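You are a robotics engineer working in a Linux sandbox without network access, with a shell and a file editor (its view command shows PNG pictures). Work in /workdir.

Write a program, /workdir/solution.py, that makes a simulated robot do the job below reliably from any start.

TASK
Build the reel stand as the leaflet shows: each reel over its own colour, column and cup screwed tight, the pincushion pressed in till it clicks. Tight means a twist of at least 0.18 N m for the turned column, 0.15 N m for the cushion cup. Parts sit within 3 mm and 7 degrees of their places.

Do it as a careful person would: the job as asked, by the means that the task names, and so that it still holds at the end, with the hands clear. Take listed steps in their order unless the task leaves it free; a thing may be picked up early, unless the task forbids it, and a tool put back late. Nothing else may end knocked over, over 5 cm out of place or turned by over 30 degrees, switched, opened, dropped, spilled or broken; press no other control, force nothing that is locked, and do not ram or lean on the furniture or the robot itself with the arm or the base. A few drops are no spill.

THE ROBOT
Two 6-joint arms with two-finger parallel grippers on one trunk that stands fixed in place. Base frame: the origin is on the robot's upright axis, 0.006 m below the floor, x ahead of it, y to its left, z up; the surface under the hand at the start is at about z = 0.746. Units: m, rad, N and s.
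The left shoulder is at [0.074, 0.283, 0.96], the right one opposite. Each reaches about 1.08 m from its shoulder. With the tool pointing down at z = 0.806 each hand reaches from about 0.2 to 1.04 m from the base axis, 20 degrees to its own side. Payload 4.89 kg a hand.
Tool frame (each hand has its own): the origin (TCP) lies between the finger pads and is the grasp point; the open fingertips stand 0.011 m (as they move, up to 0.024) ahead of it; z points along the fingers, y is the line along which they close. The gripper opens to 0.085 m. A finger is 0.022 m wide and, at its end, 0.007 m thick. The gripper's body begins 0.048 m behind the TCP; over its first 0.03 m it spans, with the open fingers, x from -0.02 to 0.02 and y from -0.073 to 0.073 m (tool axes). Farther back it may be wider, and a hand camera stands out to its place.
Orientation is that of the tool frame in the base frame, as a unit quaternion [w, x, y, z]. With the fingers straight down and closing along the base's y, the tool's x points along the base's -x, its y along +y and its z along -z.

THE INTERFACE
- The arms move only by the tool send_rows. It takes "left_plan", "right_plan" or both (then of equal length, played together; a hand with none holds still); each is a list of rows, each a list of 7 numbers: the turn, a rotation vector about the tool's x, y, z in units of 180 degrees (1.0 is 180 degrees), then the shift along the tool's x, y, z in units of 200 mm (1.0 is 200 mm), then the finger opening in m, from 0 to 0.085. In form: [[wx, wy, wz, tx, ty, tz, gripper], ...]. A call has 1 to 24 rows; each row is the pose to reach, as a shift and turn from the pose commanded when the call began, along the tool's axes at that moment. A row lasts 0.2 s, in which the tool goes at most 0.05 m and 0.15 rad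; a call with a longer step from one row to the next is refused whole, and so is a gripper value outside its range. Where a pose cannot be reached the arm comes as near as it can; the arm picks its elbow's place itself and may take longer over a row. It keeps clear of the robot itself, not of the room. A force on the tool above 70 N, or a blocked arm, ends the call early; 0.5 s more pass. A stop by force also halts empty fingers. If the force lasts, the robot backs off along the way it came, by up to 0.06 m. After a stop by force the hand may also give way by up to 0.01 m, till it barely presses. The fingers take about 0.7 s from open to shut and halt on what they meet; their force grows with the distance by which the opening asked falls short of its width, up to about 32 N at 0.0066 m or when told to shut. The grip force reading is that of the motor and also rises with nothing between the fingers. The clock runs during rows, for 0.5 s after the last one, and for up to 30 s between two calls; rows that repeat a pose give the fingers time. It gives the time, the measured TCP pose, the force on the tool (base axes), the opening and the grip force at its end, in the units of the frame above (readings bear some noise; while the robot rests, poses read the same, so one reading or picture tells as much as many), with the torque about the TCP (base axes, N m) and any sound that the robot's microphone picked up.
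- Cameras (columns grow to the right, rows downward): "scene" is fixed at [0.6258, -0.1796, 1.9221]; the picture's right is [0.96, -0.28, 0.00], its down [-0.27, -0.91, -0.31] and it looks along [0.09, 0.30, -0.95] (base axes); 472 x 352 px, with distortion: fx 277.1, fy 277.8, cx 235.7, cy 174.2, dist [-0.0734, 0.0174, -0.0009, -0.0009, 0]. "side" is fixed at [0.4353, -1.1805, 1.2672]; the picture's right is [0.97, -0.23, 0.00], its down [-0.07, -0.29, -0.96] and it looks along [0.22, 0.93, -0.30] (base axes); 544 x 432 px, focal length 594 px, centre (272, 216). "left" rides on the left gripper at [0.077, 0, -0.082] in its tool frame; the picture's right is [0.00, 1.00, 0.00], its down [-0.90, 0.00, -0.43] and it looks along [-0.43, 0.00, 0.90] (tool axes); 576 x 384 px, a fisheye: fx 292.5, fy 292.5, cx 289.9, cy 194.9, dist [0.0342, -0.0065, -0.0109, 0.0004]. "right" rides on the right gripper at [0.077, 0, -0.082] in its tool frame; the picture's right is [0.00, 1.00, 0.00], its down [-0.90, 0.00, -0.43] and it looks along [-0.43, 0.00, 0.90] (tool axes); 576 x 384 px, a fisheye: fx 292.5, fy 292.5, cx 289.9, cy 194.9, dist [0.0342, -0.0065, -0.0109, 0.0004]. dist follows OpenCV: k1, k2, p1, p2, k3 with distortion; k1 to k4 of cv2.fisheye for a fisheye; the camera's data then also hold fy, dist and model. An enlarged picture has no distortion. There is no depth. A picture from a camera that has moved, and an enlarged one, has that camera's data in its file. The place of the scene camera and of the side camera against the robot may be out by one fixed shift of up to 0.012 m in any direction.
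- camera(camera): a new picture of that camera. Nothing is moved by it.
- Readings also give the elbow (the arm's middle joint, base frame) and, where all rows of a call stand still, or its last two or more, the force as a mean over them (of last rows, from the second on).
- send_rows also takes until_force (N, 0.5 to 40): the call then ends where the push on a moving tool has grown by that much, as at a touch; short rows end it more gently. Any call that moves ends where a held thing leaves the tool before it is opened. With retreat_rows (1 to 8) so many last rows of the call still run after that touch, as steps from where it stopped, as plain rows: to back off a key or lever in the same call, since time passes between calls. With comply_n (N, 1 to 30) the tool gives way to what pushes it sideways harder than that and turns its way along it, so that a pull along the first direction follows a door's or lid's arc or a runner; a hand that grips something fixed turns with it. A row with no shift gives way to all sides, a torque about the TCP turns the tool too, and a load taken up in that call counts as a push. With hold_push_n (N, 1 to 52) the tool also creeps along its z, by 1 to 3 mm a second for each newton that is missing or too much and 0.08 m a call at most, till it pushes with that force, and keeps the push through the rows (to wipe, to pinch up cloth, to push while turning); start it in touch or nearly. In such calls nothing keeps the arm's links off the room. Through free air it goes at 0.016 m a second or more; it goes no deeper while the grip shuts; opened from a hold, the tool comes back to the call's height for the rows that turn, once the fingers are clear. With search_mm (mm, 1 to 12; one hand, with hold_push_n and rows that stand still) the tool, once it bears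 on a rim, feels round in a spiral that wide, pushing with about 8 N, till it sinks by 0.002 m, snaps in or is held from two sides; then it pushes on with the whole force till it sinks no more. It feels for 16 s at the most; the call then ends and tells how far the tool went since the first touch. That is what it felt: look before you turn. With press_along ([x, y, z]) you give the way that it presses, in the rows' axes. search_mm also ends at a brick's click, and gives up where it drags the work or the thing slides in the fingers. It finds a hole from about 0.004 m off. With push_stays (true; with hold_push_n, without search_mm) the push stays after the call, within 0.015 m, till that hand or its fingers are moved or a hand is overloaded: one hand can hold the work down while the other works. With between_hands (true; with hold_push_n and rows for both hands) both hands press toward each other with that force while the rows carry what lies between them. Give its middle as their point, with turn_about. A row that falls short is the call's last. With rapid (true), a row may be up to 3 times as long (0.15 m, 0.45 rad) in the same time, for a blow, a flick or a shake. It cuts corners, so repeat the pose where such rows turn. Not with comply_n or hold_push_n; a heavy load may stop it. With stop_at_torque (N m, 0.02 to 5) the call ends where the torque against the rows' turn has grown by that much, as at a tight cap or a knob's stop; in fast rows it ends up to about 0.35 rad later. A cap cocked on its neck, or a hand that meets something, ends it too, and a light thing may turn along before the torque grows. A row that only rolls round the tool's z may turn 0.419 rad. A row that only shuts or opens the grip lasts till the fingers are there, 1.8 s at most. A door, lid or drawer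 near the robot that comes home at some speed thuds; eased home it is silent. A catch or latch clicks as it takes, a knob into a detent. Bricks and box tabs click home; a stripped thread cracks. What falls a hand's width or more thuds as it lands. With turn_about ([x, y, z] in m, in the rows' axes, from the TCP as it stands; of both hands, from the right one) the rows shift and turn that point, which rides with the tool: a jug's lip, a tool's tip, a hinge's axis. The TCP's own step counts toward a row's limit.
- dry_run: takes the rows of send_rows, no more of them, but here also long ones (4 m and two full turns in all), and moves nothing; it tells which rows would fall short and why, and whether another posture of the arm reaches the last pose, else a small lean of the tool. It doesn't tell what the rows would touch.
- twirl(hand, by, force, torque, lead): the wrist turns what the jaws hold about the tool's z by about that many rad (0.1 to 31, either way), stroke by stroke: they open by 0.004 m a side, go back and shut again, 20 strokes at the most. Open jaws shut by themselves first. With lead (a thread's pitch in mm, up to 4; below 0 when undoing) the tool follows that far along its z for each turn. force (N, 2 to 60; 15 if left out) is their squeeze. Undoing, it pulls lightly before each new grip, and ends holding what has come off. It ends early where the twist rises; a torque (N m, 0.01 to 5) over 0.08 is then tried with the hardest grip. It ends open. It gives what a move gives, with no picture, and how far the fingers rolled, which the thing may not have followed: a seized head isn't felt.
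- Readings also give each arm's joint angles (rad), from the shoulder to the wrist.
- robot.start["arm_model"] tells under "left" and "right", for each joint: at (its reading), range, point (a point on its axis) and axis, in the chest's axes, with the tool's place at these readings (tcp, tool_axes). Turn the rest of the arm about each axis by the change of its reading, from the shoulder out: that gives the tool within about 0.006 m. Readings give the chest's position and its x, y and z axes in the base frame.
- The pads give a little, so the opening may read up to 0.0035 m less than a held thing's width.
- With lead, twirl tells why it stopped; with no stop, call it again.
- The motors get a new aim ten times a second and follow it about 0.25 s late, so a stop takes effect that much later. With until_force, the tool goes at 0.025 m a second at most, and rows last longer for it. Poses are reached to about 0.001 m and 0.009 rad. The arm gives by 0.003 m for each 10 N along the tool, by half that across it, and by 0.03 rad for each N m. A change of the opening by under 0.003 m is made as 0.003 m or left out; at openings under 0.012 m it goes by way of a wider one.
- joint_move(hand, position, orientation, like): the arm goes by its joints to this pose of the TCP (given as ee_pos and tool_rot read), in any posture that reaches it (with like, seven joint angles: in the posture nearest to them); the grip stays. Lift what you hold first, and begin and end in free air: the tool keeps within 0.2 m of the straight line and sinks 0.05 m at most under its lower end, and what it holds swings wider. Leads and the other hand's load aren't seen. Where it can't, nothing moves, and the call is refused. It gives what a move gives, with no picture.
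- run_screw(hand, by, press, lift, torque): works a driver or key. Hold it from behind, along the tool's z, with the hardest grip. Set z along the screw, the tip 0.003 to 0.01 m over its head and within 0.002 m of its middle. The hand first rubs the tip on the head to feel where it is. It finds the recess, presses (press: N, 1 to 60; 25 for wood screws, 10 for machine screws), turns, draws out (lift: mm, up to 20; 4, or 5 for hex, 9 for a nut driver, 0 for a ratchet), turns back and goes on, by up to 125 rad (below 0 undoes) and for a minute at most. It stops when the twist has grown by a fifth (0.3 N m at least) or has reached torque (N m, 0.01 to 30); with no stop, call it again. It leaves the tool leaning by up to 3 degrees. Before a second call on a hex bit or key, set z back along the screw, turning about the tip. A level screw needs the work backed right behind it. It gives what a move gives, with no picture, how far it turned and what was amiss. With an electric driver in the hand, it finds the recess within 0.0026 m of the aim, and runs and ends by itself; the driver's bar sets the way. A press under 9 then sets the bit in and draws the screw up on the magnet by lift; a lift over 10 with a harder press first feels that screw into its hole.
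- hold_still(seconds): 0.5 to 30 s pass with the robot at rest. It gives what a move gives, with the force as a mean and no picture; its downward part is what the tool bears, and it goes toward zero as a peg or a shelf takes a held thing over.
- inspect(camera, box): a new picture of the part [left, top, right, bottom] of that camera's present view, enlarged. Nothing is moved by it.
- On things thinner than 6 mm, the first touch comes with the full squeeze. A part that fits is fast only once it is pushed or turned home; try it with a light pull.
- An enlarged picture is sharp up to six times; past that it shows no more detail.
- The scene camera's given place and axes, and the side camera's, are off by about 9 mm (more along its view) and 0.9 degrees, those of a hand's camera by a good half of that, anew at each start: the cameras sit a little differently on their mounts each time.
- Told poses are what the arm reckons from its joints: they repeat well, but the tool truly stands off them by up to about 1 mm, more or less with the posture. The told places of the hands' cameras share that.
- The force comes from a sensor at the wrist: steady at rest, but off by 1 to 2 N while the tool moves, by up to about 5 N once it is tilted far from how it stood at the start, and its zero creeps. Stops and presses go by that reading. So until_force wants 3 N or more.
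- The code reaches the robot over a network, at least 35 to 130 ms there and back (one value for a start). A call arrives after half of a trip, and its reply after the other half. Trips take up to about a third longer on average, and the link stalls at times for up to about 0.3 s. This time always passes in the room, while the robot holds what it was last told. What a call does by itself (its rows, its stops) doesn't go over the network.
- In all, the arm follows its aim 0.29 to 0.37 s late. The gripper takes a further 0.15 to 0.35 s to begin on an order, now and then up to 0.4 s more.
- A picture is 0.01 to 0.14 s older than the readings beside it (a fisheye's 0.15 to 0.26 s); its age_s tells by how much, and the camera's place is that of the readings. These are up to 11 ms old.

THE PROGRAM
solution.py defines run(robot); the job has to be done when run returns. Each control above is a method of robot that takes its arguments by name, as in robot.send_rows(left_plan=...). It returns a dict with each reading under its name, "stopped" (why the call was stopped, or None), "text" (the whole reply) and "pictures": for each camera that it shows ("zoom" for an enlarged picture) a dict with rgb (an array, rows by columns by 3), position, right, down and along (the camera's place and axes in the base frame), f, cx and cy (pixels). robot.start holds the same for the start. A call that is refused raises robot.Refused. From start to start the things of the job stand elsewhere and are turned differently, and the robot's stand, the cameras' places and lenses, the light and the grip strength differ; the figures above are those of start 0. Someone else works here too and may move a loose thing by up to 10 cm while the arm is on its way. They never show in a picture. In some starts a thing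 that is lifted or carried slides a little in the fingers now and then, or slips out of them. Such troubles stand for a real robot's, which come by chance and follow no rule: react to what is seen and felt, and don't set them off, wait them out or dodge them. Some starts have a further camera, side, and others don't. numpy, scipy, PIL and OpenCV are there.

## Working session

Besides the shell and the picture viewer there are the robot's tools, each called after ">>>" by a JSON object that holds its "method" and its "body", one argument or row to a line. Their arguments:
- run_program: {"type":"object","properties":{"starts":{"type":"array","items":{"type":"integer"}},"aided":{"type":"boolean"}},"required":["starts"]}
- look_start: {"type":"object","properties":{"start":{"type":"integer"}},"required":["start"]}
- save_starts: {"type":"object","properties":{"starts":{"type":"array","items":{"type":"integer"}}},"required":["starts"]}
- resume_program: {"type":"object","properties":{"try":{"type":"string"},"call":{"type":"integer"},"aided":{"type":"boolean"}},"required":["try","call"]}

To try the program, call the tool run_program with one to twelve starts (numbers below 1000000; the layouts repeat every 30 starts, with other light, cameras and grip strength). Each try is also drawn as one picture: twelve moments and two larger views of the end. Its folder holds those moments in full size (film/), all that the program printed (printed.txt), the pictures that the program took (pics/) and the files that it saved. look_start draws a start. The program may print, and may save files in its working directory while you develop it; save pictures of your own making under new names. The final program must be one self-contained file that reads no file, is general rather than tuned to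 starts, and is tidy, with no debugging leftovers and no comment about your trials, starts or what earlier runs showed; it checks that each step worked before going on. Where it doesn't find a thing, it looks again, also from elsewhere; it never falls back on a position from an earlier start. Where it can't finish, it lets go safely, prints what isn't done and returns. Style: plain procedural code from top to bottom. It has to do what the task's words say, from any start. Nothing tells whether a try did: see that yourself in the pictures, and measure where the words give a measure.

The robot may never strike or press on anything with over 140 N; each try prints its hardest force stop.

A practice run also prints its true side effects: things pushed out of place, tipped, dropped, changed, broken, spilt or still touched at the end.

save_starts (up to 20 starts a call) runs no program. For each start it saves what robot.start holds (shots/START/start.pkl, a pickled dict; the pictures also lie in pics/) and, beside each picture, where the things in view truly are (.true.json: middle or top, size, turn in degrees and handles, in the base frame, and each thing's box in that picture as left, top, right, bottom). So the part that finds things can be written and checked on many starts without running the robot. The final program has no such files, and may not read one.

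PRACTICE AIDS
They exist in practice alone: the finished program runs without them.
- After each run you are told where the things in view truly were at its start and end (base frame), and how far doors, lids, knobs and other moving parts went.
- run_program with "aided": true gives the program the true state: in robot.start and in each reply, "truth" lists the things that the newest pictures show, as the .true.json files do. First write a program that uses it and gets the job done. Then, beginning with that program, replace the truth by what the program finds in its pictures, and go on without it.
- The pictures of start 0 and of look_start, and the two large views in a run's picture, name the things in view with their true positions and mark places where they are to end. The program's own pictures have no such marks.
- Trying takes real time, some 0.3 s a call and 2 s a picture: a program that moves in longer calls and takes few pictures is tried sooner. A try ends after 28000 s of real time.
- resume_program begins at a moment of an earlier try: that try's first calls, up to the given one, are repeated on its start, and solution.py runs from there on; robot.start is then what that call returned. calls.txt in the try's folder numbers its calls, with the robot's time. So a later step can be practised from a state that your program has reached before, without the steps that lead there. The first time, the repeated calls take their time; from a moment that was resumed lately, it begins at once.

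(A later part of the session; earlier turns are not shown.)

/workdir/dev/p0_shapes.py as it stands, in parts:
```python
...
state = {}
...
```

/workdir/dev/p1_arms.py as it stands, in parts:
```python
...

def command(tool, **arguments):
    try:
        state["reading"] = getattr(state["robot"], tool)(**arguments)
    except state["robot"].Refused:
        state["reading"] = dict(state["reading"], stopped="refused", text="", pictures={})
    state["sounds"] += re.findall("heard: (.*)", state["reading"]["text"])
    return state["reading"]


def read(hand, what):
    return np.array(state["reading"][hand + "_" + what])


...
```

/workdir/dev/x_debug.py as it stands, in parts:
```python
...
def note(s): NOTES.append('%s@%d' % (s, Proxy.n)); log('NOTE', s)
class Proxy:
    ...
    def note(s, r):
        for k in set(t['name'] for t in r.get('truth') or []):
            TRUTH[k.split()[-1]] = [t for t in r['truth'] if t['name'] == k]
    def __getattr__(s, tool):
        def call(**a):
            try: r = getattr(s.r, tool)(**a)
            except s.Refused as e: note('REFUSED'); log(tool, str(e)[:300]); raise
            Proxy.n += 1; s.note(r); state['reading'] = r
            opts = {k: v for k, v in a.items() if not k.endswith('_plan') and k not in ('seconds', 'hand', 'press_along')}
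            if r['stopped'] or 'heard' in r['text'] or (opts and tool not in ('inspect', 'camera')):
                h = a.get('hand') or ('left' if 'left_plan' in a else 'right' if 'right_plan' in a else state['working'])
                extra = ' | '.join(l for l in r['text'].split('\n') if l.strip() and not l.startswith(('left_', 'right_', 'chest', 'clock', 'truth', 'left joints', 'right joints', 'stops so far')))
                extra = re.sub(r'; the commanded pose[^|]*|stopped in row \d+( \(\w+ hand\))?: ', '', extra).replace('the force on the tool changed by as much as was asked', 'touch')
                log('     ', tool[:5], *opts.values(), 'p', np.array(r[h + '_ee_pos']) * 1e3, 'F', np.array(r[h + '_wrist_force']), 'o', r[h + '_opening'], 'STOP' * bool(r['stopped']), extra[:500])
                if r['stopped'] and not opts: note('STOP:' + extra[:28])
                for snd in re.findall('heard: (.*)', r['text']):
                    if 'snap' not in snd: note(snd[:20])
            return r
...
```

```bash
cd /workdir && cat dev/p2_pictures.py dev/p3_fit.py dev/p4_search.py
```

```text
# ---------------------------------------------------------------- pictures

def make_view(picture, hand=None):
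    axes = np.c_[picture["right"], picture["down"], picture["along"]]
    view = dict(picture, hand=hand, blurred={},
                told=frame(Rotation.from_matrix(axes).as_matrix(), np.array(picture["position"])))
    if hand:
        view.update(tool=tool_pose(hand), opening=float(read(hand, "opening")))
    return view


def camera_pose(view):
    return view["told"] @ state["camera_error"].get(view["hand"], np.eye(4))


def eye_of(view):
    return camera_pose(view)[:3, 3]


def project(view, points):
    local = to_local(camera_pose(view), points)
    flat = local[..., :2] / np.maximum(local[..., 2:], 0.001)
    if view.get("dist") is not None:
        k, r = view["dist"], np.linalg.norm(flat, axis=-1, keepdims=True) + 1e-9
        if view["model"] == "fisheye":
            flat = flat * np.arctan(r) / r * np.polyval([*k[::-1], 1], np.arctan(r) ** 2)
        else:
            flat = flat * np.polyval([k[4], k[1], k[0], 1], np.minimum(r, 1.3) ** 2)
    return flat * [view["f"], view.get("fy", view["f"])] + [view["cx"], view["cy"]]


def sample(view, points, blur=1.0):
    """The picture's colours at a 2-D array of points; NaN outside the picture."""
    if blur not in view["blurred"]:
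        view["blurred"][blur] = cv2.GaussianBlur(view["rgb"].astype("f4"), (0, 0), blur)
    pixels = np.clip(project(view, points), -9, 9999).astype("f4")
    return cv2.remap(view["blurred"][blur], pixels, None, cv2.INTER_LINEAR, borderValue=(np.nan,) * 3)


def in_sight(view, points, screens):
    """Which points lie in the picture and behind neither the fingers nor the screening parts."""
    pixels, eye = project(view, points), eye_of(view)
    shown = ((pixels > 4) & (pixels < np.array(view["rgb"].shape[1::-1]) - 5)).all(1)
    half, tip = view["opening"] / 2 - 0.0005, fingertip(view["opening"]) + 0.001
    local, local_eye = to_local(view["tool"], points), to_local(view["tool"], eye)
    for box in (((-0.012, half, tip - 0.04), (0.012, half + 0.016, tip)),
                ((-0.02, half - 0.001, -0.06), (0.02, half + 0.035, tip - 0.037)),
                ((-0.02, 0, -0.08), (0.02, 0.07, -0.044))):
        for mirror in ((1, 1, 1), (1, -1, 1)):
            shown &= ~box_hides(box, local * mirror, local_eye * mirror)
    for name, pose in screens.items():
        offset = np.cross(middle(name, pose) - points, unit(eye - points))
        near = shown & (dot(offset, offset) < shape_of(name)["size"] ** 2)
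        if near.any():
            shown[near] = ~part_hides(name, pose, points[near], eye)
    return shown


def enlarge(hand, target, radius):
    """A list with an enlarged view of the ball round the target, from where the hand is now."""
    lens = dict(state["lens"][hand])
    lens["told"] = tool_pose(hand) @ np.linalg.inv(lens["tool"]) @ lens["told"]
    facing = tip_over(UP, unit(target - eye_of(lens)))
    pixels = project(lens, target + radius * directions(90, 12) @ facing.T)
    size = np.array(lens["rgb"].shape[1::-1])
    low = np.clip(pixels.min(0), 0, size - 40)
    box = np.r_[low, np.clip(pixels.max(0), low + 40, size)].astype(int).tolist()
    picture = command("inspect", camera=hand, box=box)["pictures"].get("zoom")
    return [make_view(picture, hand)] if picture else []


def effort(hand, poses):
    """Roughly the seconds that the hand needs to get to each pose."""
    now = tool_pose(hand)
    roll = arm_layout(hand, np.concatenate([now[None], poses]))[1]
    swing = np.radians(angle_between(poses[:, :3, 2], now[:3, 2]))
    return (np.linalg.norm(poses[:, :3, 3] - now[:3, 3], axis=1) / 0.3
            + np.hypot(swing, roll[1:] - roll[0]) / 0.7 + 4 * (hand != state["working"]))


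def look(target, radius, distance, hands=tuple(SIDE), slant=25, earlier=(), ignore=(), roll=0):
    """Takes a hand camera to a free place that sees the target at about this slant from the
    vertical, from another direction than the earlier views, and gives a list with its view."""
    toward_eye = np.vstack([directions(tilt, count) for tilt, count in
                            ((0, 1), (12, 6), (24, 12), (36, 12), (48, 12), (60, 12))])
    sight_lines = target + toward_eye[:, None] * np.linspace(0.03, distance, 12)[:, None]
    hidden = sphere_clearance(np.dstack([sight_lines, np.zeros(sight_lines.shape[:2])]), ignore) < 0.012
    price = abs(angle_between(toward_eye, UP) - slant) / 6 + 12 * hidden
    for view in earlier:
        price += np.maximum(42 - angle_between(toward_eye, unit(eye_of(view) - target)), 0) / 2
    rotations = tip_over(UP, -toward_eye)[:, None] @ spins(12) @ tip_over(CLEAR_VIEW, UP)
    choices = []
    for hand in hands:
        lens, spheres = state["lens"][hand], hand_spheres(state["opening"][hand])
        origins = target + distance * toward_eye[:, None] - rotations @ to_local(lens["tool"], eye_of(lens))
        poses = frame(rotations, origins).reshape(-1, 4, 4)
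        cost = (np.repeat(price, 12) + effort(hand, poses) + strain(hand, poses)
                + (4 if roll else 0.6) * abs(arm_layout(hand, poses)[1] - roll) + 1000 * (headroom(poses, spheres) < 0))
        best = np.argsort(cost)[:150]
        usable = (clearance(hand, poses[best], spheres) > 0.02) & (cost[best] < 1000)
        choices += [(cost[i], hand, poses[i]) for i in best[usable]]
    for _, hand, pose in sorted(choices, key=lambda choice: choice[0])[:12]:
        before = state["reading"]
        if travel(hand, pose):
            return enlarge(hand, target, radius)
        if state["reading"] is not before and state["reading"]["stopped"]:
            break
    return []


def look_twice(target, radius, distance, hands, ignore):
    """Two views of the target from different sides, or none."""
    views = []
    for slant in (38, 22, 30, 30):
        views += look(target, radius, distance, hands, slant, views, ignore)
        if len(views) == 2:
            return views
    return []


def find_board(views, height, cell):
    """The pose of the bright board in a plan view laid together from the views, and a score to 1."""
    half = int(1.1 / cell)
    steps = np.arange(-half, half + 1) * cell
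    grid = np.dstack([*np.meshgrid(steps + 0.7, steps), np.full((len(steps),) * 2, height)])
    plan = np.fmax.reduce([np.log(sample(view, grid, 0.5)[..., 1:].mean(2) + 10) for view in views])
    wide, long = (round(size / cell) for size in BOARD[1][:2])
    best = (-1, None)
    for angle in np.arange(-60, 60.1, 1.0):
        warp = cv2.getRotationMatrix2D((half, half), angle, 1)
        turned = cv2.warpAffine(plan, warp, plan.shape, borderValue=np.nan)
        score = 0
        for axis, size, window, weight in ((1, wide, (1, 2 * long), 0.32), (0, long, (2 * wide, 1), 0.18)):
            step = np.nan_to_num(np.tanh(6 * (np.roll(turned, -2, axis) - np.roll(turned, 2, axis))))
            step = cv2.blur(step, window)
            score = score + weight * (np.roll(step, size, axis) - np.roll(step, -size, axis))
        _, peak, _, place = cv2.minMaxLoc(cv2.blur(score, (3, 3)))
        if peak > best[0]:
            x, y = (cv2.invertAffineTransform(warp) @ [*place, 1] - half) * cell
            best = (peak, frame(turn(np.radians(angle) * UP), np.array([x + 0.7, y, height])))
    return best


def grid(xs, ys, height=0.0):
    return np.array([(x, y, height) for x in xs for y in ys])


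def survey(slant=24):
    """Wide views of the whole board and the table round it, and the places to search in them."""
    targets = [(0.11 * side * (-1) ** row - 0.01, y, 0)
               for row, y in enumerate(np.linspace(0.43, -0.43, 5)) for side in (-1, 1)]
    views = []
    for target in to_base(state["board"], np.array(targets)):
        views += look(target, 0.17, 0.42, slant=slant)
    return views, to_base(state["board"], grid(np.linspace(-0.2, 0.2, 6), np.linspace(-0.55, 0.55, 15), 0.015))
# ---------------------------------------------------------------- fitting a part to pictures

def edge_offsets(view, points, tangents, spread):
    """For each edge point: the direction across the edge, how far that way the picture has an
    edge, and how clear and near that edge is, from 0 to 1."""
    sight = points - eye_of(view)
    across = unit(np.cross(sight, tangents))
    along = unit(np.cross(across, sight))
    pixel = np.median(np.linalg.norm(sight, axis=1)) / view["f"]
    spread = max(spread, 1.2 * pixel)
    blur = float(np.clip(round(spread / pixel / 4), 1, 4))
    step = 0.6 * blur * pixel
    reach = int(2.5 * spread / step) + 3
    steps = np.arange(-reach, reach + 1) * step
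    lines = points[:, None] + steps[:, None] * across[:, None]
    strips = [sample(view, lines + k * step * along[:, None], blur) for k in (-3, -1, 1, 3)]
    colours = np.mean(strips, axis=0)
    contrast = np.linalg.norm(colours[:, 2:] - colours[:, :-2], axis=2)
    before, here, after = contrast[:, :-2], contrast[:, 1:-1], contrast[:, 2:]
    peak = (here > before) & (here > after)
    offsets = steps[2:-2] + np.where(peak, step / 2 * (before - after) / (before - 2 * here + after - 1e-6), 0)
    faint = (4 + 0.03 * colours[:, 2:-2].mean(2)) / (here + 0.1)
    askew = np.linalg.norm(strips[2] - strips[1], axis=2)[:, 2:-2] / (here + 0.1)
    weights = np.where(peak, np.exp(-5 * askew ** 2 - 0.5 * (offsets / spread) ** 2) / (1 + faint ** 2), 0)
    return across, dot(weights ** 2, offsets) / (dot(weights, weights) + 1e-9), weights.max(1)


def others_than(*names):
    return {name: pose for name, pose in state["things"].items() if name not in names}


def fit(name, pose, views, leeway, reach=0, spread=3 * MM, axes=np.eye(3), calibrate=False):
    """Turns and shifts a pose till the part's edges lie on the pictured ones. The part as a whole
    is at first sought within the reach, then its edges within the spread. The leeway is the expected
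    error about and along the axes. Gives the pose and the share of the edges found in each view."""
    hand, centre, screens = views[0]["hand"], middle(name, pose), others_than(name)
    mount = state["camera_error"][hand]
    mount_leeway = np.repeat([0.01, 0.005], 3) * (1 if calibrate else 1e-4)
    stiffness = np.r_[leeway, mount_leeway, np.full(3 * len(views), 0.3 * MM)] ** -2.0
    change = np.zeros(len(stiffness))
    for i, view in enumerate(views if reach else ()):
        sight, offset = match(name, view, centre, reach, pose[None, :3, 2])[1][0], eye_of(view) - centre
        change[12 + 3 * i:15 + 3 * i] = offset - sight * dot(offset, sight)
    for spread in np.r_[np.geomspace(spread, 0.3 * MM, int(4 + spread / MM)), 0.3 * MM]:
        fitted = pose_about(name, turn(axes @ change[:3]) @ pose[:3, :3], centre + axes @ change[3:6])
        if calibrate:
            state["camera_error"][hand] = mount @ frame(turn(change[6:9]), change[9:12])
        system, pull, found = np.diag(stiffness), -stiffness * change, np.zeros(len(views))
        for i, view in enumerate(views):
            own, camera = slice(12 + 3 * i, 15 + 3 * i), camera_pose(view)
            points, tangents = part_edges(name, shifted(fitted, change[own]), camera[:3, 3])
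            shown = in_sight(view, points, screens)
            if shown.sum() < 10:
                continue
            points = points[shown]
            across, offsets, weights = edge_offsets(view, points, tangents[shown], spread)
            slopes = np.zeros((len(points), len(change)))
            slopes[:, :3] = np.cross(points - middle(name, fitted), across) @ axes
            slopes[:, 3:6] = across @ axes
            slopes[:, 6:9] = np.cross(camera[:3, 3] - points, across) @ camera[:3, :3]
            slopes[:, 9:12] = -across @ camera[:3, :3]
            slopes[:, own] = across
            weighted = slopes.T * (weights / (0.5 * MM + spread)) ** 2
            system, pull, found[i] = system + weighted @ slopes, pull + weighted @ offsets, weights.mean()
        change += np.linalg.solve(system, pull)
    return fitted, found


# ---------------------------------------------------------------- searching pictures for a part

# Hue and its spread in degrees, the least saturation, and how well a white glare suits.
TINTS = {"b": (45, 20, 0.5, 0.6), "w": (18, 15, 0.4, 0.2), "v": (310, 42, 0.25, 0), "c": (42, 28, 0.1, 1),
         "blue": (220, 24, 0.3, 0), "green": (128, 36, 0.25, 0), "yellow": (51, 18, 0.45, 0.6),
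         "red": (3, 13, 0.35, 0)}


def colour_match(material, colours):
    """From 0 to 1, how well each colour of a 2-D array suits the material."""
    hue, saturation, value = cv2.split(cv2.cvtColor(np.nan_to_num(colours), cv2.COLOR_RGB2HSV))
    pale = np.clip((0.5 - saturation) / 0.2, 0, 1)
    if material == "i":
        return pale * np.clip((180 - value) / 50, 0, 1) * (value > 0)
    tint, spread, least, glare = TINTS[material]
    suits = np.exp(-(((hue - tint + 180) % 360 - 180) / spread) ** 4) * np.clip(2 * saturation / least - 1, 0, 1)
    return np.maximum(suits, glare * pale * np.clip((value - 170) / 30, 0, 1))


def facing_skin(name, pose, eye):
    """Surface points that show from the eye, and their materials."""
    shape = shape_of(name)
    points, normals = to_base(pose, shape["skin"][:, :3]), shape["skin"][:, 3:] @ pose[:3, :3].T
    shown = (dot(normals, unit(eye - points)) > 0.3) & ~part_hides(name, pose, points, eye)
    return points[shown], np.where(shape["materials"] == "t", name.split()[0], shape["materials"])[shown]


@functools.cache
def template(name, angle, distance):
    """The part's edges and skin as complex numbers in mm, seen at this angle to its axis."""
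    pose, eye = pose_about(name, turn([0, np.radians(angle), 0]), np.zeros(3)), distance * UP

    def flat(points):
        return (points[:, 0] + 1j * points[:, 1]) / (1 - points[:, 2] / eye[2]) / MM

    points, tangents = part_edges(name, pose, eye)
    skin, materials = facing_skin(name, pose, eye)
    some, few = (np.linspace(0, len(these) - 1, count).astype(int) for these, count in ((points, 90), (skin, 30)))
    return flat(points[some]), (flat(points + MM * tangents) - flat(points))[some], flat(skin[few]), materials[few]


def match(name, view, place, reach, axes, taken=()):
    """Slides the part's template over the picture round a place, for each direction of its axis,
    but not onto the taken points. Gives the scores and the lines of sight to the part's middle."""
    eye, shape = eye_of(view), shape_of(name)
    plane, distance = tip_over(UP, unit(eye - place)), np.linalg.norm(eye - place)
    size, reach = int(1.15 * shape["size"] / MM) + 2, int(reach / MM)
    steps = np.arange(-size - reach, size + reach + 1) * MM
    blur = max(round(0.5 * MM * view["f"] / distance), 0.7)
    patch = sample(view, place + np.dstack(np.meshgrid(steps, steps)) @ plane[:, :2].T, blur)
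    down, right = np.nan_to_num(np.gradient(patch, axis=(0, 1)))
    edges = cv2.GaussianBlur(np.dstack([dot(down, down) - dot(right, right), -2 * dot(down, right)]), (0, 0), 0.6)
    strength = np.linalg.norm(edges, axis=2) + 1e-6
    clear = strength / (strength + (3 + 0.03 * np.nan_to_num(patch).mean(2)) ** 2)
    layers = np.array([cv2.dilate(clear * np.maximum(edges @ way[:2].astype("f4") / strength, 0) ** 2, None)
                       for way in directions(90, 12)])
    materials = sorted({name.split()[0] if material == "t" else material for material in shape["materials"]})
    layers = [*np.maximum(layers - 0.5 * np.roll(layers, 6, 0), 0), *(colour_match(m, patch) for m in materials)]
    windows = sliding_window_view((np.array(layers) * 255).astype("u1"), (2 * reach + 1,) * 2, (1, 2))

    def mean_under(layer, points):
        points = np.round(points) + size * (1 + 1j)
        return windows[layer, points.imag.astype(int), points.real.astype(int)].sum(0, "u2") / (255 * len(points))

    scores, shifts, vacant = [], [], np.ones(windows.shape[-2:])
    for x, y, z in (np.reshape(taken, (-1, 3)) - place) @ plane:
        cv2.circle(vacant, [round(v / (1 - z / distance) / MM) + reach for v in (x, y)], 8, 0, -1)
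    for x, y, z in axes @ plane:
        angle = 5 * round(np.degrees(np.arctan2(np.hypot(x, y), z)) / 5)
        points, tangents, skin, skin_materials = template(name, angle, max(round(distance, 1), 0.1))
        turned = np.exp(1j * np.arctan2(y, x))
        outline = mean_under(np.round(np.angle(tangents * turned) * 12 / np.pi).astype(int) % 12, points * turned)
        colour = mean_under(12 + np.searchsorted(materials, skin_materials), skin * turned)
        _, score, _, peak = cv2.minMaxLoc(vacant * outline * (0.2 + 0.8 * colour))
        scores.append(score)
        shifts.append(peak)
    return np.array(scores), unit(place + (np.array(shifts) - reach) * MM @ plane[:, :2].T - eye)


def likeness(name, pose, views, edges_found):
    """From 0 to 1, how much the pictures look like the part at this pose, by edges and colours."""
    scores, weights = [], []
    for view, found in zip(views, edges_found):
        skin, materials = facing_skin(name, pose, eye_of(view))
        shown, colours = in_sight(view, skin, others_than(name)), sample(view, skin[None])
        suits = sum(colour_match(m, colours)[0] * (materials == m) for m in set(materials))
        telling = shown * np.where(materials == "c", 0.2, 1)
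        scores.append(found * (0.2 + 0.8 * dot(suits, telling) / max(telling.sum(), 1)))
        weights.append(shown.mean() ** 2)
    return dot(np.array(scores), weights) / max(sum(weights), 0.3)


def resting_axes(name):
    size = shape_of(name)["size"]
    return np.vstack([directions(tilt, 1 + int(1100 * size * np.sin(np.radians(tilt))))
                      for tilt in RESTING_TILTS[kind_of(name)]])


def spot_scores(pose, views):
    """How well each of the tier's four spots (rows) suits each colour (columns)."""
    rings = to_base(pose, SPOTS[:, None] + 14 * MM * directions(90, 12))
    return np.array([sum((colour_match(colour, sample(view, rings)).mean(1) for view in views), np.zeros(4))
                     for colour in COLOURS]).T


def sightings(name, views, places, reach, not_at):
    """Resting poses at which the part's template suits one of the pictures, the best first."""
    axes, guesses = resting_axes(name), []
    taken = [middle(*other) for other in others_than(name).items()] + list(not_at)
    for place in places:
        for view in showing(views, place)[:2]:
            scores, sights = match(name, view, place, reach, axes, taken)
            best = {np.argmax(scores * (axes[:, 2] == level)) for level in set(axes[:, 2])}
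            guesses += [(scores[i], axes[i], eye_of(view), sights[i], place) for i in best]
    for _, axis, eye, sight, centre in sorted(guesses, key=lambda guess: -guess[0]):
        for _ in range(3):
            pose = pose_about(name, tip_over(UP, axis), eye + sight * (centre[2] - eye[2]) / sight[2])
            centre = middle(name, resting(name, pose))
        line = centre + np.outer(np.linspace(-0.02, 0.02, 21), sight)
        if all(part_distance(*other, line).min() > 2 * MM for other in others_than(name).items()):
            yield pose


def showing(views, point):
    """The views that show the point, those with it near their middle first."""
    return sorted((view for view in views if in_sight(view, point[None], {})[0]),
                  key=lambda view: np.linalg.norm(project(view, point) - np.array(view["rgb"].shape[1::-1]) / 2))


def refit(name, pose, views, leeway=LOOSE, reach=0):
    """The likeness and the pose that a fit to the views gives, starting from this pose."""
    seeing = showing(views, middle(name, pose))[:3]
    if not seeing:
        return 0.0, pose
    pose, edges_found = fit(name, pose, seeing, leeway, reach)
    return likeness(name, pose, seeing, edges_found), pose


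def best_of(results):
    return max(results, key=lambda result: result[0])


def search(name, views, places, reach, not_at=()):
    """The likeness and the pose of what looks most like the loose part near these places."""
    found = [(0.0, None)]
    for count, pose in enumerate(sightings(name, views, places, reach, not_at)):
        if count >= (12 if best_of(found)[0] > 0.42 else 40):
            break
        if name == "tier":
            seeing = showing(views, middle(name, pose))[:3]
            pose = max(pose @ frame(spins(120)[:30]), key=lambda turned: spot_scores(turned, seeing).max(0).sum())
        for slide in (0, 0.02):
            score, fitted = refit(name, pose, views, reach=slide)
            sunk = max(resting(name, fitted)[2, 3] - fitted[2, 3], 0)
            found.append((score / (1 + (sunk / 0.015) ** 4), fitted))
    return best_of(found)
```

```bash
cd /workdir && cat dev/p5_handling.py
```

```text
# ---------------------------------------------------------------- planning how to move a part

@functools.cache
def grips(kind):
    """Tool poses in the part's frame with a pad on either side of it, the plain one from above
    first, and their costs. Slanted grips turn a lying part upright; shallow ones fit tight places."""
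    width, height, bite = np.array(GRIPS[kind]) * MM
    poses, costs = [], []
    for pitch in sorted(range(-140, 141, 10), key=abs):
        rotation = turn([0, np.radians(pitch), 0]) @ DOWN
        for aside, depth, cost in ((0, bite, 0), (0, 3 * MM, 4), (5 * MM, 3 * MM, 8), (-5 * MM, 3 * MM, 8),
                                   (8 * MM, 2 * MM, 20), (-8 * MM, 2 * MM, 20)):
            poses.append(frame(rotation, height * UP + rotation @ [aside, 0, depth - fingertip(width)]))
            costs.append(cost + abs(pitch) / 10)
    spheres = placed_spheres(np.array(poses), hand_spheres(width + 4 * MM))
    fitting = (part_distance(kind, np.eye(4), spheres[..., :3]) - spheres[..., 3]).min(1) > MM
    return np.array(poses)[fitting], np.array(costs)[fitting]


def grip_costs(hand, name, pose, grip_poses, rise):
    """For each grip on the part at this pose: the cost, infinite where the hand can't come, rise
    and go, and the tool's pose at the best turn about the part's axis."""
    axis, width = pose[:3, 2], GRIPS[kind_of(name)][0] * MM
    turned = tip_over(UP, axis) @ turn(np.arctan2(axis[1], axis[0]) * UP) @ spins(24)
    tools = (frame(turned, pose[:3, 3]) @ grip_poses[:, None]).reshape(-1, 4, 4)
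    lean = angle_between(tools[:, :3, 2], -UP)
    cost = np.where(lean < 66, (lean / 25) ** 2, np.inf) + abs(arm_layout(hand, tools)[1]) + strain(hand, tools)
    for wider, back, up in ((0, 0, 0), (1, 0, 0), (1, 0.008, 0), (1, 0.025, 0), (1, 0.05, 0),
                            (0, 0, rise / 2 + 0.008), (0, 0, rise + 0.02)):
        left = np.isfinite(cost)
        if left.any():
            free = clearance(hand, shifted(tools[left], up * UP - back * tools[left, :3, 2]),
                             hand_spheres(width + wider * FINGER_ROOM), [name])
            cost[left] += np.where(free > 0.7 * MM, 16 / (1 + np.clip(free / MM, 0, 15)) - 1, np.inf)
    best = cost.reshape(-1, 24).argmin(1) + 24 * np.arange(len(grip_poses))
    return cost[best], tools[best]


def plan_move(name, hands, goals):
    """The cheapest way to take the part to one of the goals, each a (cost, pose, entry height)."""
    starts = [state["things"][name]]
    if kind_of(name) in SAME_BOTH_WAYS_UP:
        starts.append(pose_about(name, starts[0][:3, :3] @ DOWN, middle(name, starts[0])))
    grip_poses, own_costs = grips(kind_of(name))
    picks = [(hand, start, *grip_costs(hand, name, start, grip_poses, 0.02)) for hand in hands for start in starts]
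    plan, least = None, np.inf
    for goal, (hand, start, costs, tools) in itertools.product(goals, picks):
        costs = costs + own_costs + goal[0] + 4 * (hand != state["working"])
        hopeful = np.flatnonzero(costs < least - 1)
        if len(hopeful):
            totals = costs[hopeful] + grip_costs(hand, name, goal[1], grip_poses[hopeful], goal[2])[0]
            if totals.min() < least:
                least = totals.min()
                plan = {"hand": hand, "start": start, "tool": tools[hopeful[totals.argmin()]], "goal": goal}
    return plan


def reach_shortfalls(spots, height):
    """For each hand and spot, how far the upright hand falls short of easy reach at this height."""
    poses = frame(DOWN, spots + height * UP)
    return np.array([np.maximum(0.03 - arm_layout(hand, poses)[3], 0) for hand in SIDE])


def elbow_room(name, spots):
    """The level distance from each spot to the pin block and the other parts."""
    discs = [(to_base(state["board"], BLOCK_HOLES.mean(0)), 0.05)]
    discs += [(middle(*other), shape_of(other[0])["size"]) for other in others_than(name).items()]
    return np.min([np.linalg.norm((spots - centre)[:, :2], axis=1) - radius for centre, radius in discs], axis=0)


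def spare_places(name, cost=0):
    """Goals at which the part can be set down to be taken anew: upright if possible, else with its
    top toward the robot."""
    board, goals = state["board"], []
    spots = to_base(board, grid(np.linspace(-0.09, 0.09, 7), np.linspace(-0.36, 0.36, 25)))
    free = elbow_room(name, spots) - shape_of(name)["size"]
    from_stand = np.linalg.norm(spots - state["things"].get("foot", board)[:3, 3], axis=1)
    costs = (300 * np.maximum(0.06 - free, 0) + 1000 * (free < 0.012) + 100 * reach_shortfalls(spots, 0.08).sum(0)
             + 5 * from_stand + 300 * np.maximum(0.17 - from_stand, 0))
    for i, tilt in itertools.product(np.argsort(costs)[[0, 1, 3, 7, 15]], SET_DOWN_TILTS.get(kind_of(name), [0])):
        for axis in directions(tilt, 8 if tilt else 1):
            pose = resting(name, pose_about(name, tip_over(UP, axis), spots[i]))
            goals.append((cost + costs[i] - costs.min() + 0.7 * tilt + 18 * axis[0], pose, 0))
    for hole in to_base(board, BLOCK_HOLES) if kind_of(name) == "pin" else ():
        if all(part_distance(*other, hole + 0.02 * UP) > 0.01 for other in others_than(name).items()):
            goals.append((cost + 20, frame(origin=hole), SEATS["pin"][2] * MM))
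    return sorted(goals, key=lambda goal: goal[0])


def stand_sites():
    """Goals for the foot: wholly on the board, within reach and with room round it. There are
    none if it stands well enough as it is."""
    board, foot = state["board"], state["things"]["foot"]
    spots = np.vstack([foot[:3, 3], to_base(board, grid(np.linspace(-0.075, 0.075, 11), np.linspace(-0.3, 0.3, 41)))])
    shortfalls = reach_shortfalls(spots, 0.26)
    costs = (1000 * shortfalls.min(0) + 60 * shortfalls.max(0) + 10 * np.linalg.norm(spots - spots[0], axis=1)
             + 400 * np.maximum(0.12 - elbow_room("foot", spots), 0))
    on_board = box_distance(BOARD, to_local(board, spots[0] + 0.04 * directions(90, 12))).max() < 3 * MM
    if on_board and tilt_of(foot) < 2 and costs[0] < costs.min() + 8:
        return []
    return [(costs[i], frame(origin=spots[i]), 0) for i in 1 + np.argsort(costs[1:])[:20:4]]


# ---------------------------------------------------------------- moving a part

def holding(hand, name):
    width = GRIPS[kind_of(name)][0] * MM
    return 0.45 * width < read(hand, "opening") < width + 8 * MM


def measure_hold(hand):
    """Sees how the part lies between the fingers, as it may slide and swivel there. Tells whether
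    it is still held."""
    command("hold_still", seconds=0.5)
    name, hold = state["held"][hand]
    tool = tool_pose(hand)
    pose = tool @ hold
    centre = middle(name, pose)
    views = enlarge(hand, centre, shape_of(name)["size"] + 0.014) if holding(hand, name) else []
    if not views:
        return False
    swivels = turn(np.outer(np.radians(np.arange(-60, 61, 6)), tool[:3, 1])) @ pose[:3, :3]
    swivel = swivels[match(name, views[0], centre, 0.014, swivels[:, :, 2])[0].argmax()]
    fits = [fit(name, start, views, (0.01, 0.1, 0.01, 0.002, 0.001, 0.003), reach, axes=tool[:3, :3])
            for start, reach in ((pose, 0), (pose, 0.014), (pose_about(name, swivel, centre), 0.014))]
    score, pose = best_of((found[0] - 0.02 * i, fitted) for i, (fitted, found) in enumerate(fits))
    if score > 0.25:
        state["held"][hand] = (name, np.linalg.inv(tool) @ pose)
    return True


def withdraw(hand, shift):
    goal = shifted(tool_pose(hand), shift)
    if go_straight(hand, goal, 0.015):
        go_straight(hand, goal, 0.005, until_force=15)


def let_go(hand, name):
    """Opens the fingers just clear of the part and draws them back."""
    if hand in state["held"]:
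        state["things"][name] = tool_pose(hand) @ state["held"].pop(hand)[1]
    set_fingers(hand, GRIPS[kind_of(name)][0] * MM + FINGER_ROOM)
    withdraw(hand, -0.05 * tool_pose(hand)[:3, 2])


def reach_round(hand, name, tool):
    """Brings the open fingers round the part, if a last look shows that it is still there."""
    pose, way_back = state["things"][name], -0.05 * tool[:3, 2]
    set_fingers(hand, GRIPS[kind_of(name)][0] * MM + FINGER_ROOM)
    if travel(hand, shifted(tool, way_back)):
        views = enlarge(hand, middle(name, pose), shape_of(name)["size"] + 0.015)
        seen, found = fit(name, pose, views, SNUG) if views else (pose, [0])
        if found[0] < 0.22 or np.linalg.norm(middle(name, seen) - middle(name, pose)) > 4 * MM:
            return False
        go_straight(hand, tool, 0.005, until_force=7)
        if not state["reading"]["stopped"] and arrived(hand, tool, 2 * MM):
            return True
        withdraw(hand, tool[:3, 3] + way_back - tool_pose(hand)[:3, 3])
    state["failures"].append(tool)
    return False


def pick_up(name, plan):
    hand = plan["hand"]
    if not reach_round(hand, name, plan["tool"]):
        return False
    set_fingers(hand, 0)
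    if not holding(hand, name):
        state["failures"].append(plan["tool"])
        let_go(hand, name)
        return False
    del state["things"][name]
    state["held"][hand] = (name, np.linalg.inv(tool_pose(hand)) @ plan["start"])
    go_straight(hand, shifted(tool_pose(hand), 0.02 * UP), 0.008)
    return True


def lower(hand, goal, entry):
    """Carries the held part over the goal and lowers it till it rests. Tells whether it went down
    as far as it should; if not, it is raised again."""
    if not measure_hold(hand):
        return False
    name, hold = state["held"][hand]
    costs, tools = grip_costs(hand, name, goal, np.linalg.inv(hold)[None], entry)
    if np.isinf(costs[0]) or not travel(hand, shifted(tools[0], (entry + 0.015) * UP)) or not measure_hold(hand):
        return False
    hold = state["held"][hand][1]
    now = tool_pose(hand) @ hold
    seat = frame(tip_over(now[:3, 2], goal[:3, 2]) @ now[:3, :3], goal[:3, 3]) @ np.linalg.inv(hold)
    go_straight(hand, shifted(seat, (entry + 0.006) * UP))
    go_straight(hand, shifted(seat, -0.008 * UP), 0.003, until_force=7)
    if entry and holding(hand, name) and 4.5 * MM < (tool_pose(hand) - seat)[2, 3] < entry + 4 * MM:
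        send(hand, [tool_pose(hand)] * 3, hold_push_n=9, search_mm=5, press_along=(-tool_pose(hand)[2, :3]).tolist())
    height = (tool_pose(hand) - seat)[2, 3]
    if -6 * MM < height < max(0.6 * entry, 5 * MM):
        return holding(hand, name)
    withdraw(hand, (entry + 0.015 - height) * UP)
    return False


def move_part(name, plan):
    """Carries out a plan; where the part won't go to its goal, it is set down elsewhere.
    Tells whether it got to the goal."""
    hand = plan["hand"]
    if not pick_up(name, plan):
        return False
    placed = any(lower(hand, *plan["goal"][1:]) for _ in range(2))
    if not placed and holding(hand, name):
        grip = np.linalg.inv(state["held"][hand][1])[None]
        goals = (goal for goal in spare_places(name) if np.isfinite(grip_costs(hand, name, goal[1], grip, goal[2])[0]))
        goals = [*itertools.islice(goals, 3), (0, plan["start"], 0)]
        if not any(lower(hand, *goal[1:]) for goal in goals) and holding(hand, name):
            go_straight(hand, shifted(tool_pose(hand), -0.3 * UP), 0.005, until_force=7)
    let_go(hand, name)
    return placed
```

```bash
cd /workdir && cat dev/p6_job.py; cat dev/build.sh dev/lib.py dev/embed.py dev/two.sh
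```

```text
# ---------------------------------------------------------------- finding out what lies where

def calibrate(hand):
    """Finds how the hand's camera sits on its mount, from five views of the foot."""
    centre, views = middle("foot", state["things"]["foot"]), []
    for slant, roll in ((40, -1.5), (15, -0.7), (45, 0.01), (40, 1.5), (30, 0.7)):
        views += look(centre, 0.09, 0.22, [hand], slant, views, ["foot"], roll)
    if len(views) < 4:
        return False
    score, pose = best_of(search("foot", [view], [centre], 0.03) for view in views[:2])
    if score < FOUND:
        return False
    for reach in (0.03, 0.012):
        pose, found = fit("foot", pose, views, (0.1, 0.1, 0.1, 0.02, 0.02, 0.02), reach, calibrate=True)
    if found.min() < 0.3:
        state["camera_error"][hand] = np.eye(4)
        return False
    state["things"]["foot"] = pose
    return True


def fit_board(views):
    """The board's exact pose. The foot's lowest point lies on the board or on the table."""
    lowest, results = to_base(state["things"]["foot"], SHAPES["foot"]["hull"])[:, 2].min(), []
    level = (1e-6, 1e-6, 0.05, 0.03, 0.03, 1e-5)
    for top in (lowest, lowest - TABLE[1][2]):
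        board = shifted(state["board"], (top - state["board"][2, 3]) * UP)
        board = fit("board", board, views, level, spread=0.02)[0]
        for axis in (0, 1):
            fits = [fit("board", shifted(board, k * RIM * board[:3, axis]), views, level, spread=2 * MM)
                    for k in range(-3, 4)]
            score, board = best_of((found.mean(), fitted) for fitted, found in fits)
        results.append((score, board))
    return best_of(results)[1]


def take_stock(views, places):
    """Seeks every loose part that these wide views don't show where it was."""
    things = state["things"]
    for name in ("foot", "tier", "column", "dish", "cup", "pincushion", "washer") + REELS + PINS:
        if name in state["built"] or name in things and not showing(views, middle(name, things[name])):
            continue
        if name not in things or refit(name, things[name], views, SNUG)[0] < 0.25:
            score, pose = search(name, views, places, 0.045)
            if score > FOUND:
                things[name] = pose


def get_bearings():
    """Finds the board, calibrates the hands' cameras and finds the parts."""
    for hand in SIDE:
        travel(hand, park_pose(hand))
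        state["working"] = None
    scene = make_view(command("camera", camera="scene")["pictures"]["scene"])
    state["board"] = find_board([scene], ROUGH_BOARD_HEIGHT, 0.005)[1]
    waiting = ["right", "left"]
    for slant in (24, 12, 36, 24):
        views, places = survey(slant)
        score, foot = best_of([(0, None)] + [search("foot", [view], places, 0.045) for view in views[2:-2]])
        if score > FOUND:
            state["things"]["foot"] = foot
            waiting = list(itertools.dropwhile(calibrate, waiting))
        if not waiting:
            state["board"] = fit_board(views)
            state["things"].update(zip(PINS, frame(origin=to_base(state["board"], BLOCK_HOLES))))
            take_stock(views, places)
            return True
    return False


def examine(name, hands):
    """Looks closely where a loose part should lie, and tells whether it is there."""
    pose = state["things"][name]
    centre = middle(name, pose)
    views = look_twice(centre, shape_of(name)["size"] + 0.03, 0.22, hands, [name])
    score, pose = best_of([refit(name, pose, views), search(name, views, [centre], 0.025)])
    if score > FOUND:
        state["things"][name] = pose
    return score > FOUND


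def look_around(centre):
    """Two wide views of the surroundings of a point, and the places to search in them."""
    centre = np.r_[centre[:2], state["board"][2, 3] + 0.015]
    steps = np.linspace(-0.12, 0.12, 4)
    return look_twice(centre, 0.17, 0.36, SIDE, PARTS), centre + grid(steps, steps)


def seek(name):
    """Finds a part that isn't where it should be: round about there, then all over the table."""
    things = state["things"]
    for slant in (None, 24, 38, 10) if name in things else (24, 38, 10):
        views, places = survey(slant) if slant else look_around(middle(name, things[name]))
        if "tier" in state["built"]:
            places = np.vstack([places, to_base(things["tier"], SPOTS + 0.012 * UP)])
        take_stock(views, places)
        not_at = []
        while len(not_at) < 3:
            score, pose = search(name, views, places, 0.045, not_at)
            if score < 0.2:
                break
            things[name] = pose
            if examine(name, SIDE):
                return True
            not_at.append(middle(name, things.pop(name)))
    return False


def turn_tier_to_colours(pose, views):
    """The tier's pose turned about its axis so that each spot lies on its own colour."""
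    turned = pose @ frame(spins(120))
    scores = np.array([spot_scores(one, views) for one in turned])
    orders = [state["spot_colours"]] if "spot_colours" in state else itertools.permutations(range(4))
    order = max(orders, key=lambda colours: scores[:, range(4), colours].sum(1).max())
    return turned[scores[:, range(4), order].sum(1).argmax()], order


def follow_stand(views, reach):
    """Finds the stand by its tier or its foot, and moves all built parts along with that."""
    things = state["things"]
    anchor = "tier" if "tier" in state["built"] else "foot"
    results = []
    for slide in (0, reach):
        pose, order = refit(anchor, things[anchor], views, LEVEL, slide)[1], None
        if anchor == "tier":
            pose, order = turn_tier_to_colours(pose, views)
        results.append((*refit(anchor, pose, views, LEVEL), order))
    score, pose, order = best_of(results)
    if score < 0.25:
        return False
    if order:
        state["spot_colours"] = order
    motion = pose @ np.linalg.inv(things[anchor])
    things.update({name: motion @ things[name] for name in state["built"]})
    return True


def check_stand(hand):
    """Measures the built parts anew with this hand's camera. Gives those that were seen."""
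    things, newest = state["things"], state["built"][-1]
    for _ in range(3):
        views = look_twice(middle(newest, things[newest]), 0.1, 0.22, [hand], [newest, "foot", "tier"])
        if follow_stand(views, 0.03):
            fits = {name: refit(name, things[name], views, SNUG) for name in state["built"]}
            seen = {name: pose for name, (score, pose) in fits.items() if score > 0.28}
            things.update(seen)
            state["stand_seen_by"] = hand
            return seen
        follow_stand(look_twice(things["foot"][:3, 3], 0.2, 0.42, SIDE, PARTS), 0.13)
    return {}


# ---------------------------------------------------------------- building

def seat_of(name):
    """The goal of a part on the stand."""
    base, height, entry = SEATS[kind_of(name)]
    if name in REELS:
        base = PINS[state["spot_colours"].index(REELS.index(name))]
    aside = SPOTS[PINS.index(name)] * [1, 1, 0] if name in PINS else 0
    seat, mouth = to_base(state["things"][base], aside + np.outer([height, height + entry], MM * UP))
    return 0, frame(origin=np.r_[mouth[:2], seat[2]]), entry * MM


def sits(name, proud=2.5 * MM):
    pose = state["things"][name]
    x, y, z = pose[:3, 3] - seat_of(name)[1][:3, 3]
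    return np.hypot(x, y) < 3 * MM and abs(z) < proud and tilt_of(pose) < 6


def goals_of(name, attempt):
    return stand_sites() if name == "foot" else [seat_of(name)] + spare_places(name, 20 * (attempt + 1))


def set_aside(name):
    plan = plan_move(name, SIDE, spare_places(name))
    plan = plan and examine(name, [plan["hand"]]) and plan_move(name, [plan["hand"]], spare_places(name))
    return bool(plan) and move_part(name, plan)


def make_room(name):
    """Sets aside one of the loose parts that are nearest to this one or to the stand."""
    things = state["things"]
    gaps = {other: min(np.linalg.norm((middle(other, pose) - middle(near, things[near]))[:2]) - shape_of(near)["size"]
                       for near in (name, "foot")) - shape_of(other)["size"]
            for other, pose in others_than(name, *state["built"], *PINS).items()}
    return any(set_aside(other) for other in sorted(gaps, key=gaps.get) if gaps[other] < 0.04)


def add_part(name):
    """Brings a part to its place, by way of the board where it needs a new grip or the other hand."""
    things = state["things"]
    state["failures"].clear()
    for attempt in range(12):
        if name not in things and not seek(name):
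            return False
        if not goals_of(name, attempt):
            state["built"].append(name)
            return True
        plan = plan_move(name, SIDE, goals_of(name, attempt))
        hands = [plan["hand"]] if plan else list(SIDE)
        if plan and state["built"] and state["stand_seen_by"] != plan["hand"] and not check_stand(plan["hand"]):
            return False
        if not examine(name, hands):
            if not seek(name):
                return False
            continue
        plan = plan_move(name, hands, goals_of(name, attempt))
        if not plan:
            if len(hands) > 1:
                make_room(name)
        elif not move_part(name, plan):
            state["stand_seen_by"] = None
            take_stock(*look_around(middle(name, things[name])))
        elif name != "foot" and np.array_equal(plan["goal"][1], seat_of(name)[1]):
            state["built"].append(name)
            if name in check_stand(plan["hand"]) and sits(name, 5 * MM):
                return True
            state["built"].pop()
    return False


def from_above(name):
    """The hand and the tool pose that grip a built part straight from above."""
    grip, choices = grips(kind_of(name))[0][:1], []
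    for hand in SIDE:
        costs, tools = grip_costs(hand, name, seat_of(name)[1], grip, 0.03)
        choices.append((-costs[0] - 8 * (hand != state["stand_seen_by"]), hand, tools[0]))
    return best_of(choices)[1:]


def screw_tight(name):
    """Runs a part down its thread with a light twist, then tightens it."""
    for _ in range(5):
        hand, tool = from_above(name)
        tight = False
        if hand == state["stand_seen_by"] and reach_round(hand, name, shifted(tool, 2 * MM * UP)):
            tight = all("twist" in (command("twirl", hand=hand, by=by, lead=1.1, torque=torque)["stopped"] or "")
                        for by, torque in ((31, 0.07), (0.5, TIGHTENING_TORQUES[name])))
            state["opening"][hand] = float(read(hand, "opening"))
            let_go(hand, name)
        if name in check_stand(hand) and tight and sits(name, 1.8 * MM):
            return True
    return False


def clicked():
    return any("snap" in sound or "click" in sound for sound in state["sounds"])


def press_home(name):
    """Presses on the part with both fingertips, harder and harder till it clicks."""
    for _ in range(3):
        if clicked():
            break
        hand, tool = from_above(name)
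        tool[2, 3] = state["things"][name][2, 3] + shape_of(name)["height"] + fingertip(0.02)
        set_fingers(hand, 0.02)
        if travel(hand, shifted(tool, 0.015 * UP)):
            if go_straight(hand, shifted(tool, -0.01 * UP), 0.003, until_force=5):
                for force in (15, 25, 35, 45, 52):
                    if not clicked():
                        send(hand, [tool_pose(hand)] * 12, hold_push_n=force)
            withdraw(hand, 0.04 * UP)
        check_stand(hand)
    return clicked() and sits(name)


def build(name):
    state["sounds"].clear()
    if not add_part(name):
        return False
    if name in TIGHTENING_TORQUES:
        return screw_tight(name)
    return name != "pincushion" or press_home(name)


def run(robot):
    state.clear()
    state.update(robot=robot, reading=robot.start, things={}, built=[], held={}, failures=[], sounds=[],
                 working=None, stand_seen_by=None, opening=dict.fromkeys(SIDE, 0.085),
                 camera_error=dict.fromkeys(SIDE, np.eye(4)))
    state["lens"] = {hand: make_view(robot.start["pictures"][hand], hand) for hand in SIDE}
    done = list(itertools.takewhile(build, PARTS)) if get_bearings() else []
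    if state["working"]:
        travel(state["working"], park_pose(state["working"]))
    missing = [name for name in PARTS if name not in done or name != "foot" and not sits(name)]
    print("Not done: " + ", ".join(missing) if missing else "The reel stand is built.")
cd /workdir; cat dev/p[0-9]_*.py dev/x_debug.py "$@" > solution.py
import sys, glob, pickle, time
for f in sorted(glob.glob('/workdir/dev/p[0-9]_*.py')):
    exec(compile(open(f).read(), f, 'exec'))
np.set_printoptions(suppress=True, linewidth=200, precision=2)
def draw(view, name, pose, img=None, col=(0,255,255), screens={}):
    if img is None: img = view['rgb'].copy()
    P, T = part_edges(name, pose, eye_of(view))
    P = P[in_sight(view, P, screens)]
    for x, y in np.round(project(view, P)).astype(int):
        img[y:y+2, x:x+2] = col
    return img
def sheet(ims, cols, path='/workdir/pics/a.png', size=None):
    if size: ims = [cv2.resize(m, (size, size), interpolation=cv2.INTER_AREA) for m in ims]
    h = max(m.shape[0] for m in ims); w = max(m.shape[1] for m in ims)
    M = np.zeros((h * ((len(ims) + cols - 1) // cols), w * min(cols, len(ims)), 3), 'u1')
    for i, m in enumerate(ims): M[i // cols * h:i // cols * h + m.shape[0], i % cols * w:i % cols * w + m.shape[1]] = m
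    cv2.imwrite(path, M[..., ::-1])
import sys, pickle, zlib, base64, numpy as np
s = pickle.load(open(sys.argv[1], 'rb'))
for h in s['lens']: s['lens'][h].update(rgb=np.zeros_like(s['lens'][h]['rgb']), blurred={})
print('import zlib, base64\nSAVED = zlib.decompress(base64.b64decode(%r))' % base64.b64encode(zlib.compress(pickle.dumps(s))))
export OMP_NUM_THREADS=1 OPENBLAS_NUM_THREADS=1
rm -f /tmp/ims[01].pkl
f=$1; shift
(python3 $f 0 "$@" > /tmp/a0.txt 2>&1 & python3 $f 1 "$@" > /tmp/a1.txt 2>&1; wait); cat /tmp/a0.txt /tmp/a1.txt
[ -f /tmp/ims0.pkl ] && python3 -c "
exec(open('/workdir/dev/lib.py').read())
ims=sum((pickle.load(open('/tmp/ims%d.pkl'%i,'rb')) for i in (0,1)),[])
if ims: sheet(ims,max(1,1200//ims[0].shape[1]))"
true
```

```bash
cd /workdir && python3 - <<'E'
import re
p='dev/p1_arms.py'; s=open(p).read()
old=s[s.index('def command('):s.index('def read(')]
new='''def command(tool, **arguments):
    """Calls one of the robot's controls and gives its reply, with the latest value of each reading."""
    try:
        reply = getattr(state["robot"], tool)(**arguments)
    except state["robot"].Refused:
        reply = {"stopped": "refused", "text": "", "pictures": {}}
    state["reading"] = state["reading"] | reply
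    state["sounds"] += re.findall("heard: (.*)", reply["text"])
    return state["reading"]


'''
s=s.replace(old,new); open(p,'w').write(s)
p='dev/x_debug.py'; s=open(p).read()
s=s.replace("Proxy.n += 1; s.note(r); state['reading'] = r\n","Proxy.n += 1; s.note(r); state['reading'] = state['reading'] | r\n")
open(p,'w').write(s)
E
bash dev/build.sh; python3 -c "import solution"; df -h /workdir | tail -1; du -sh runs
```

```text
/dev/vda        252G  4.0G   78G   5% /
1.6G	runs
```

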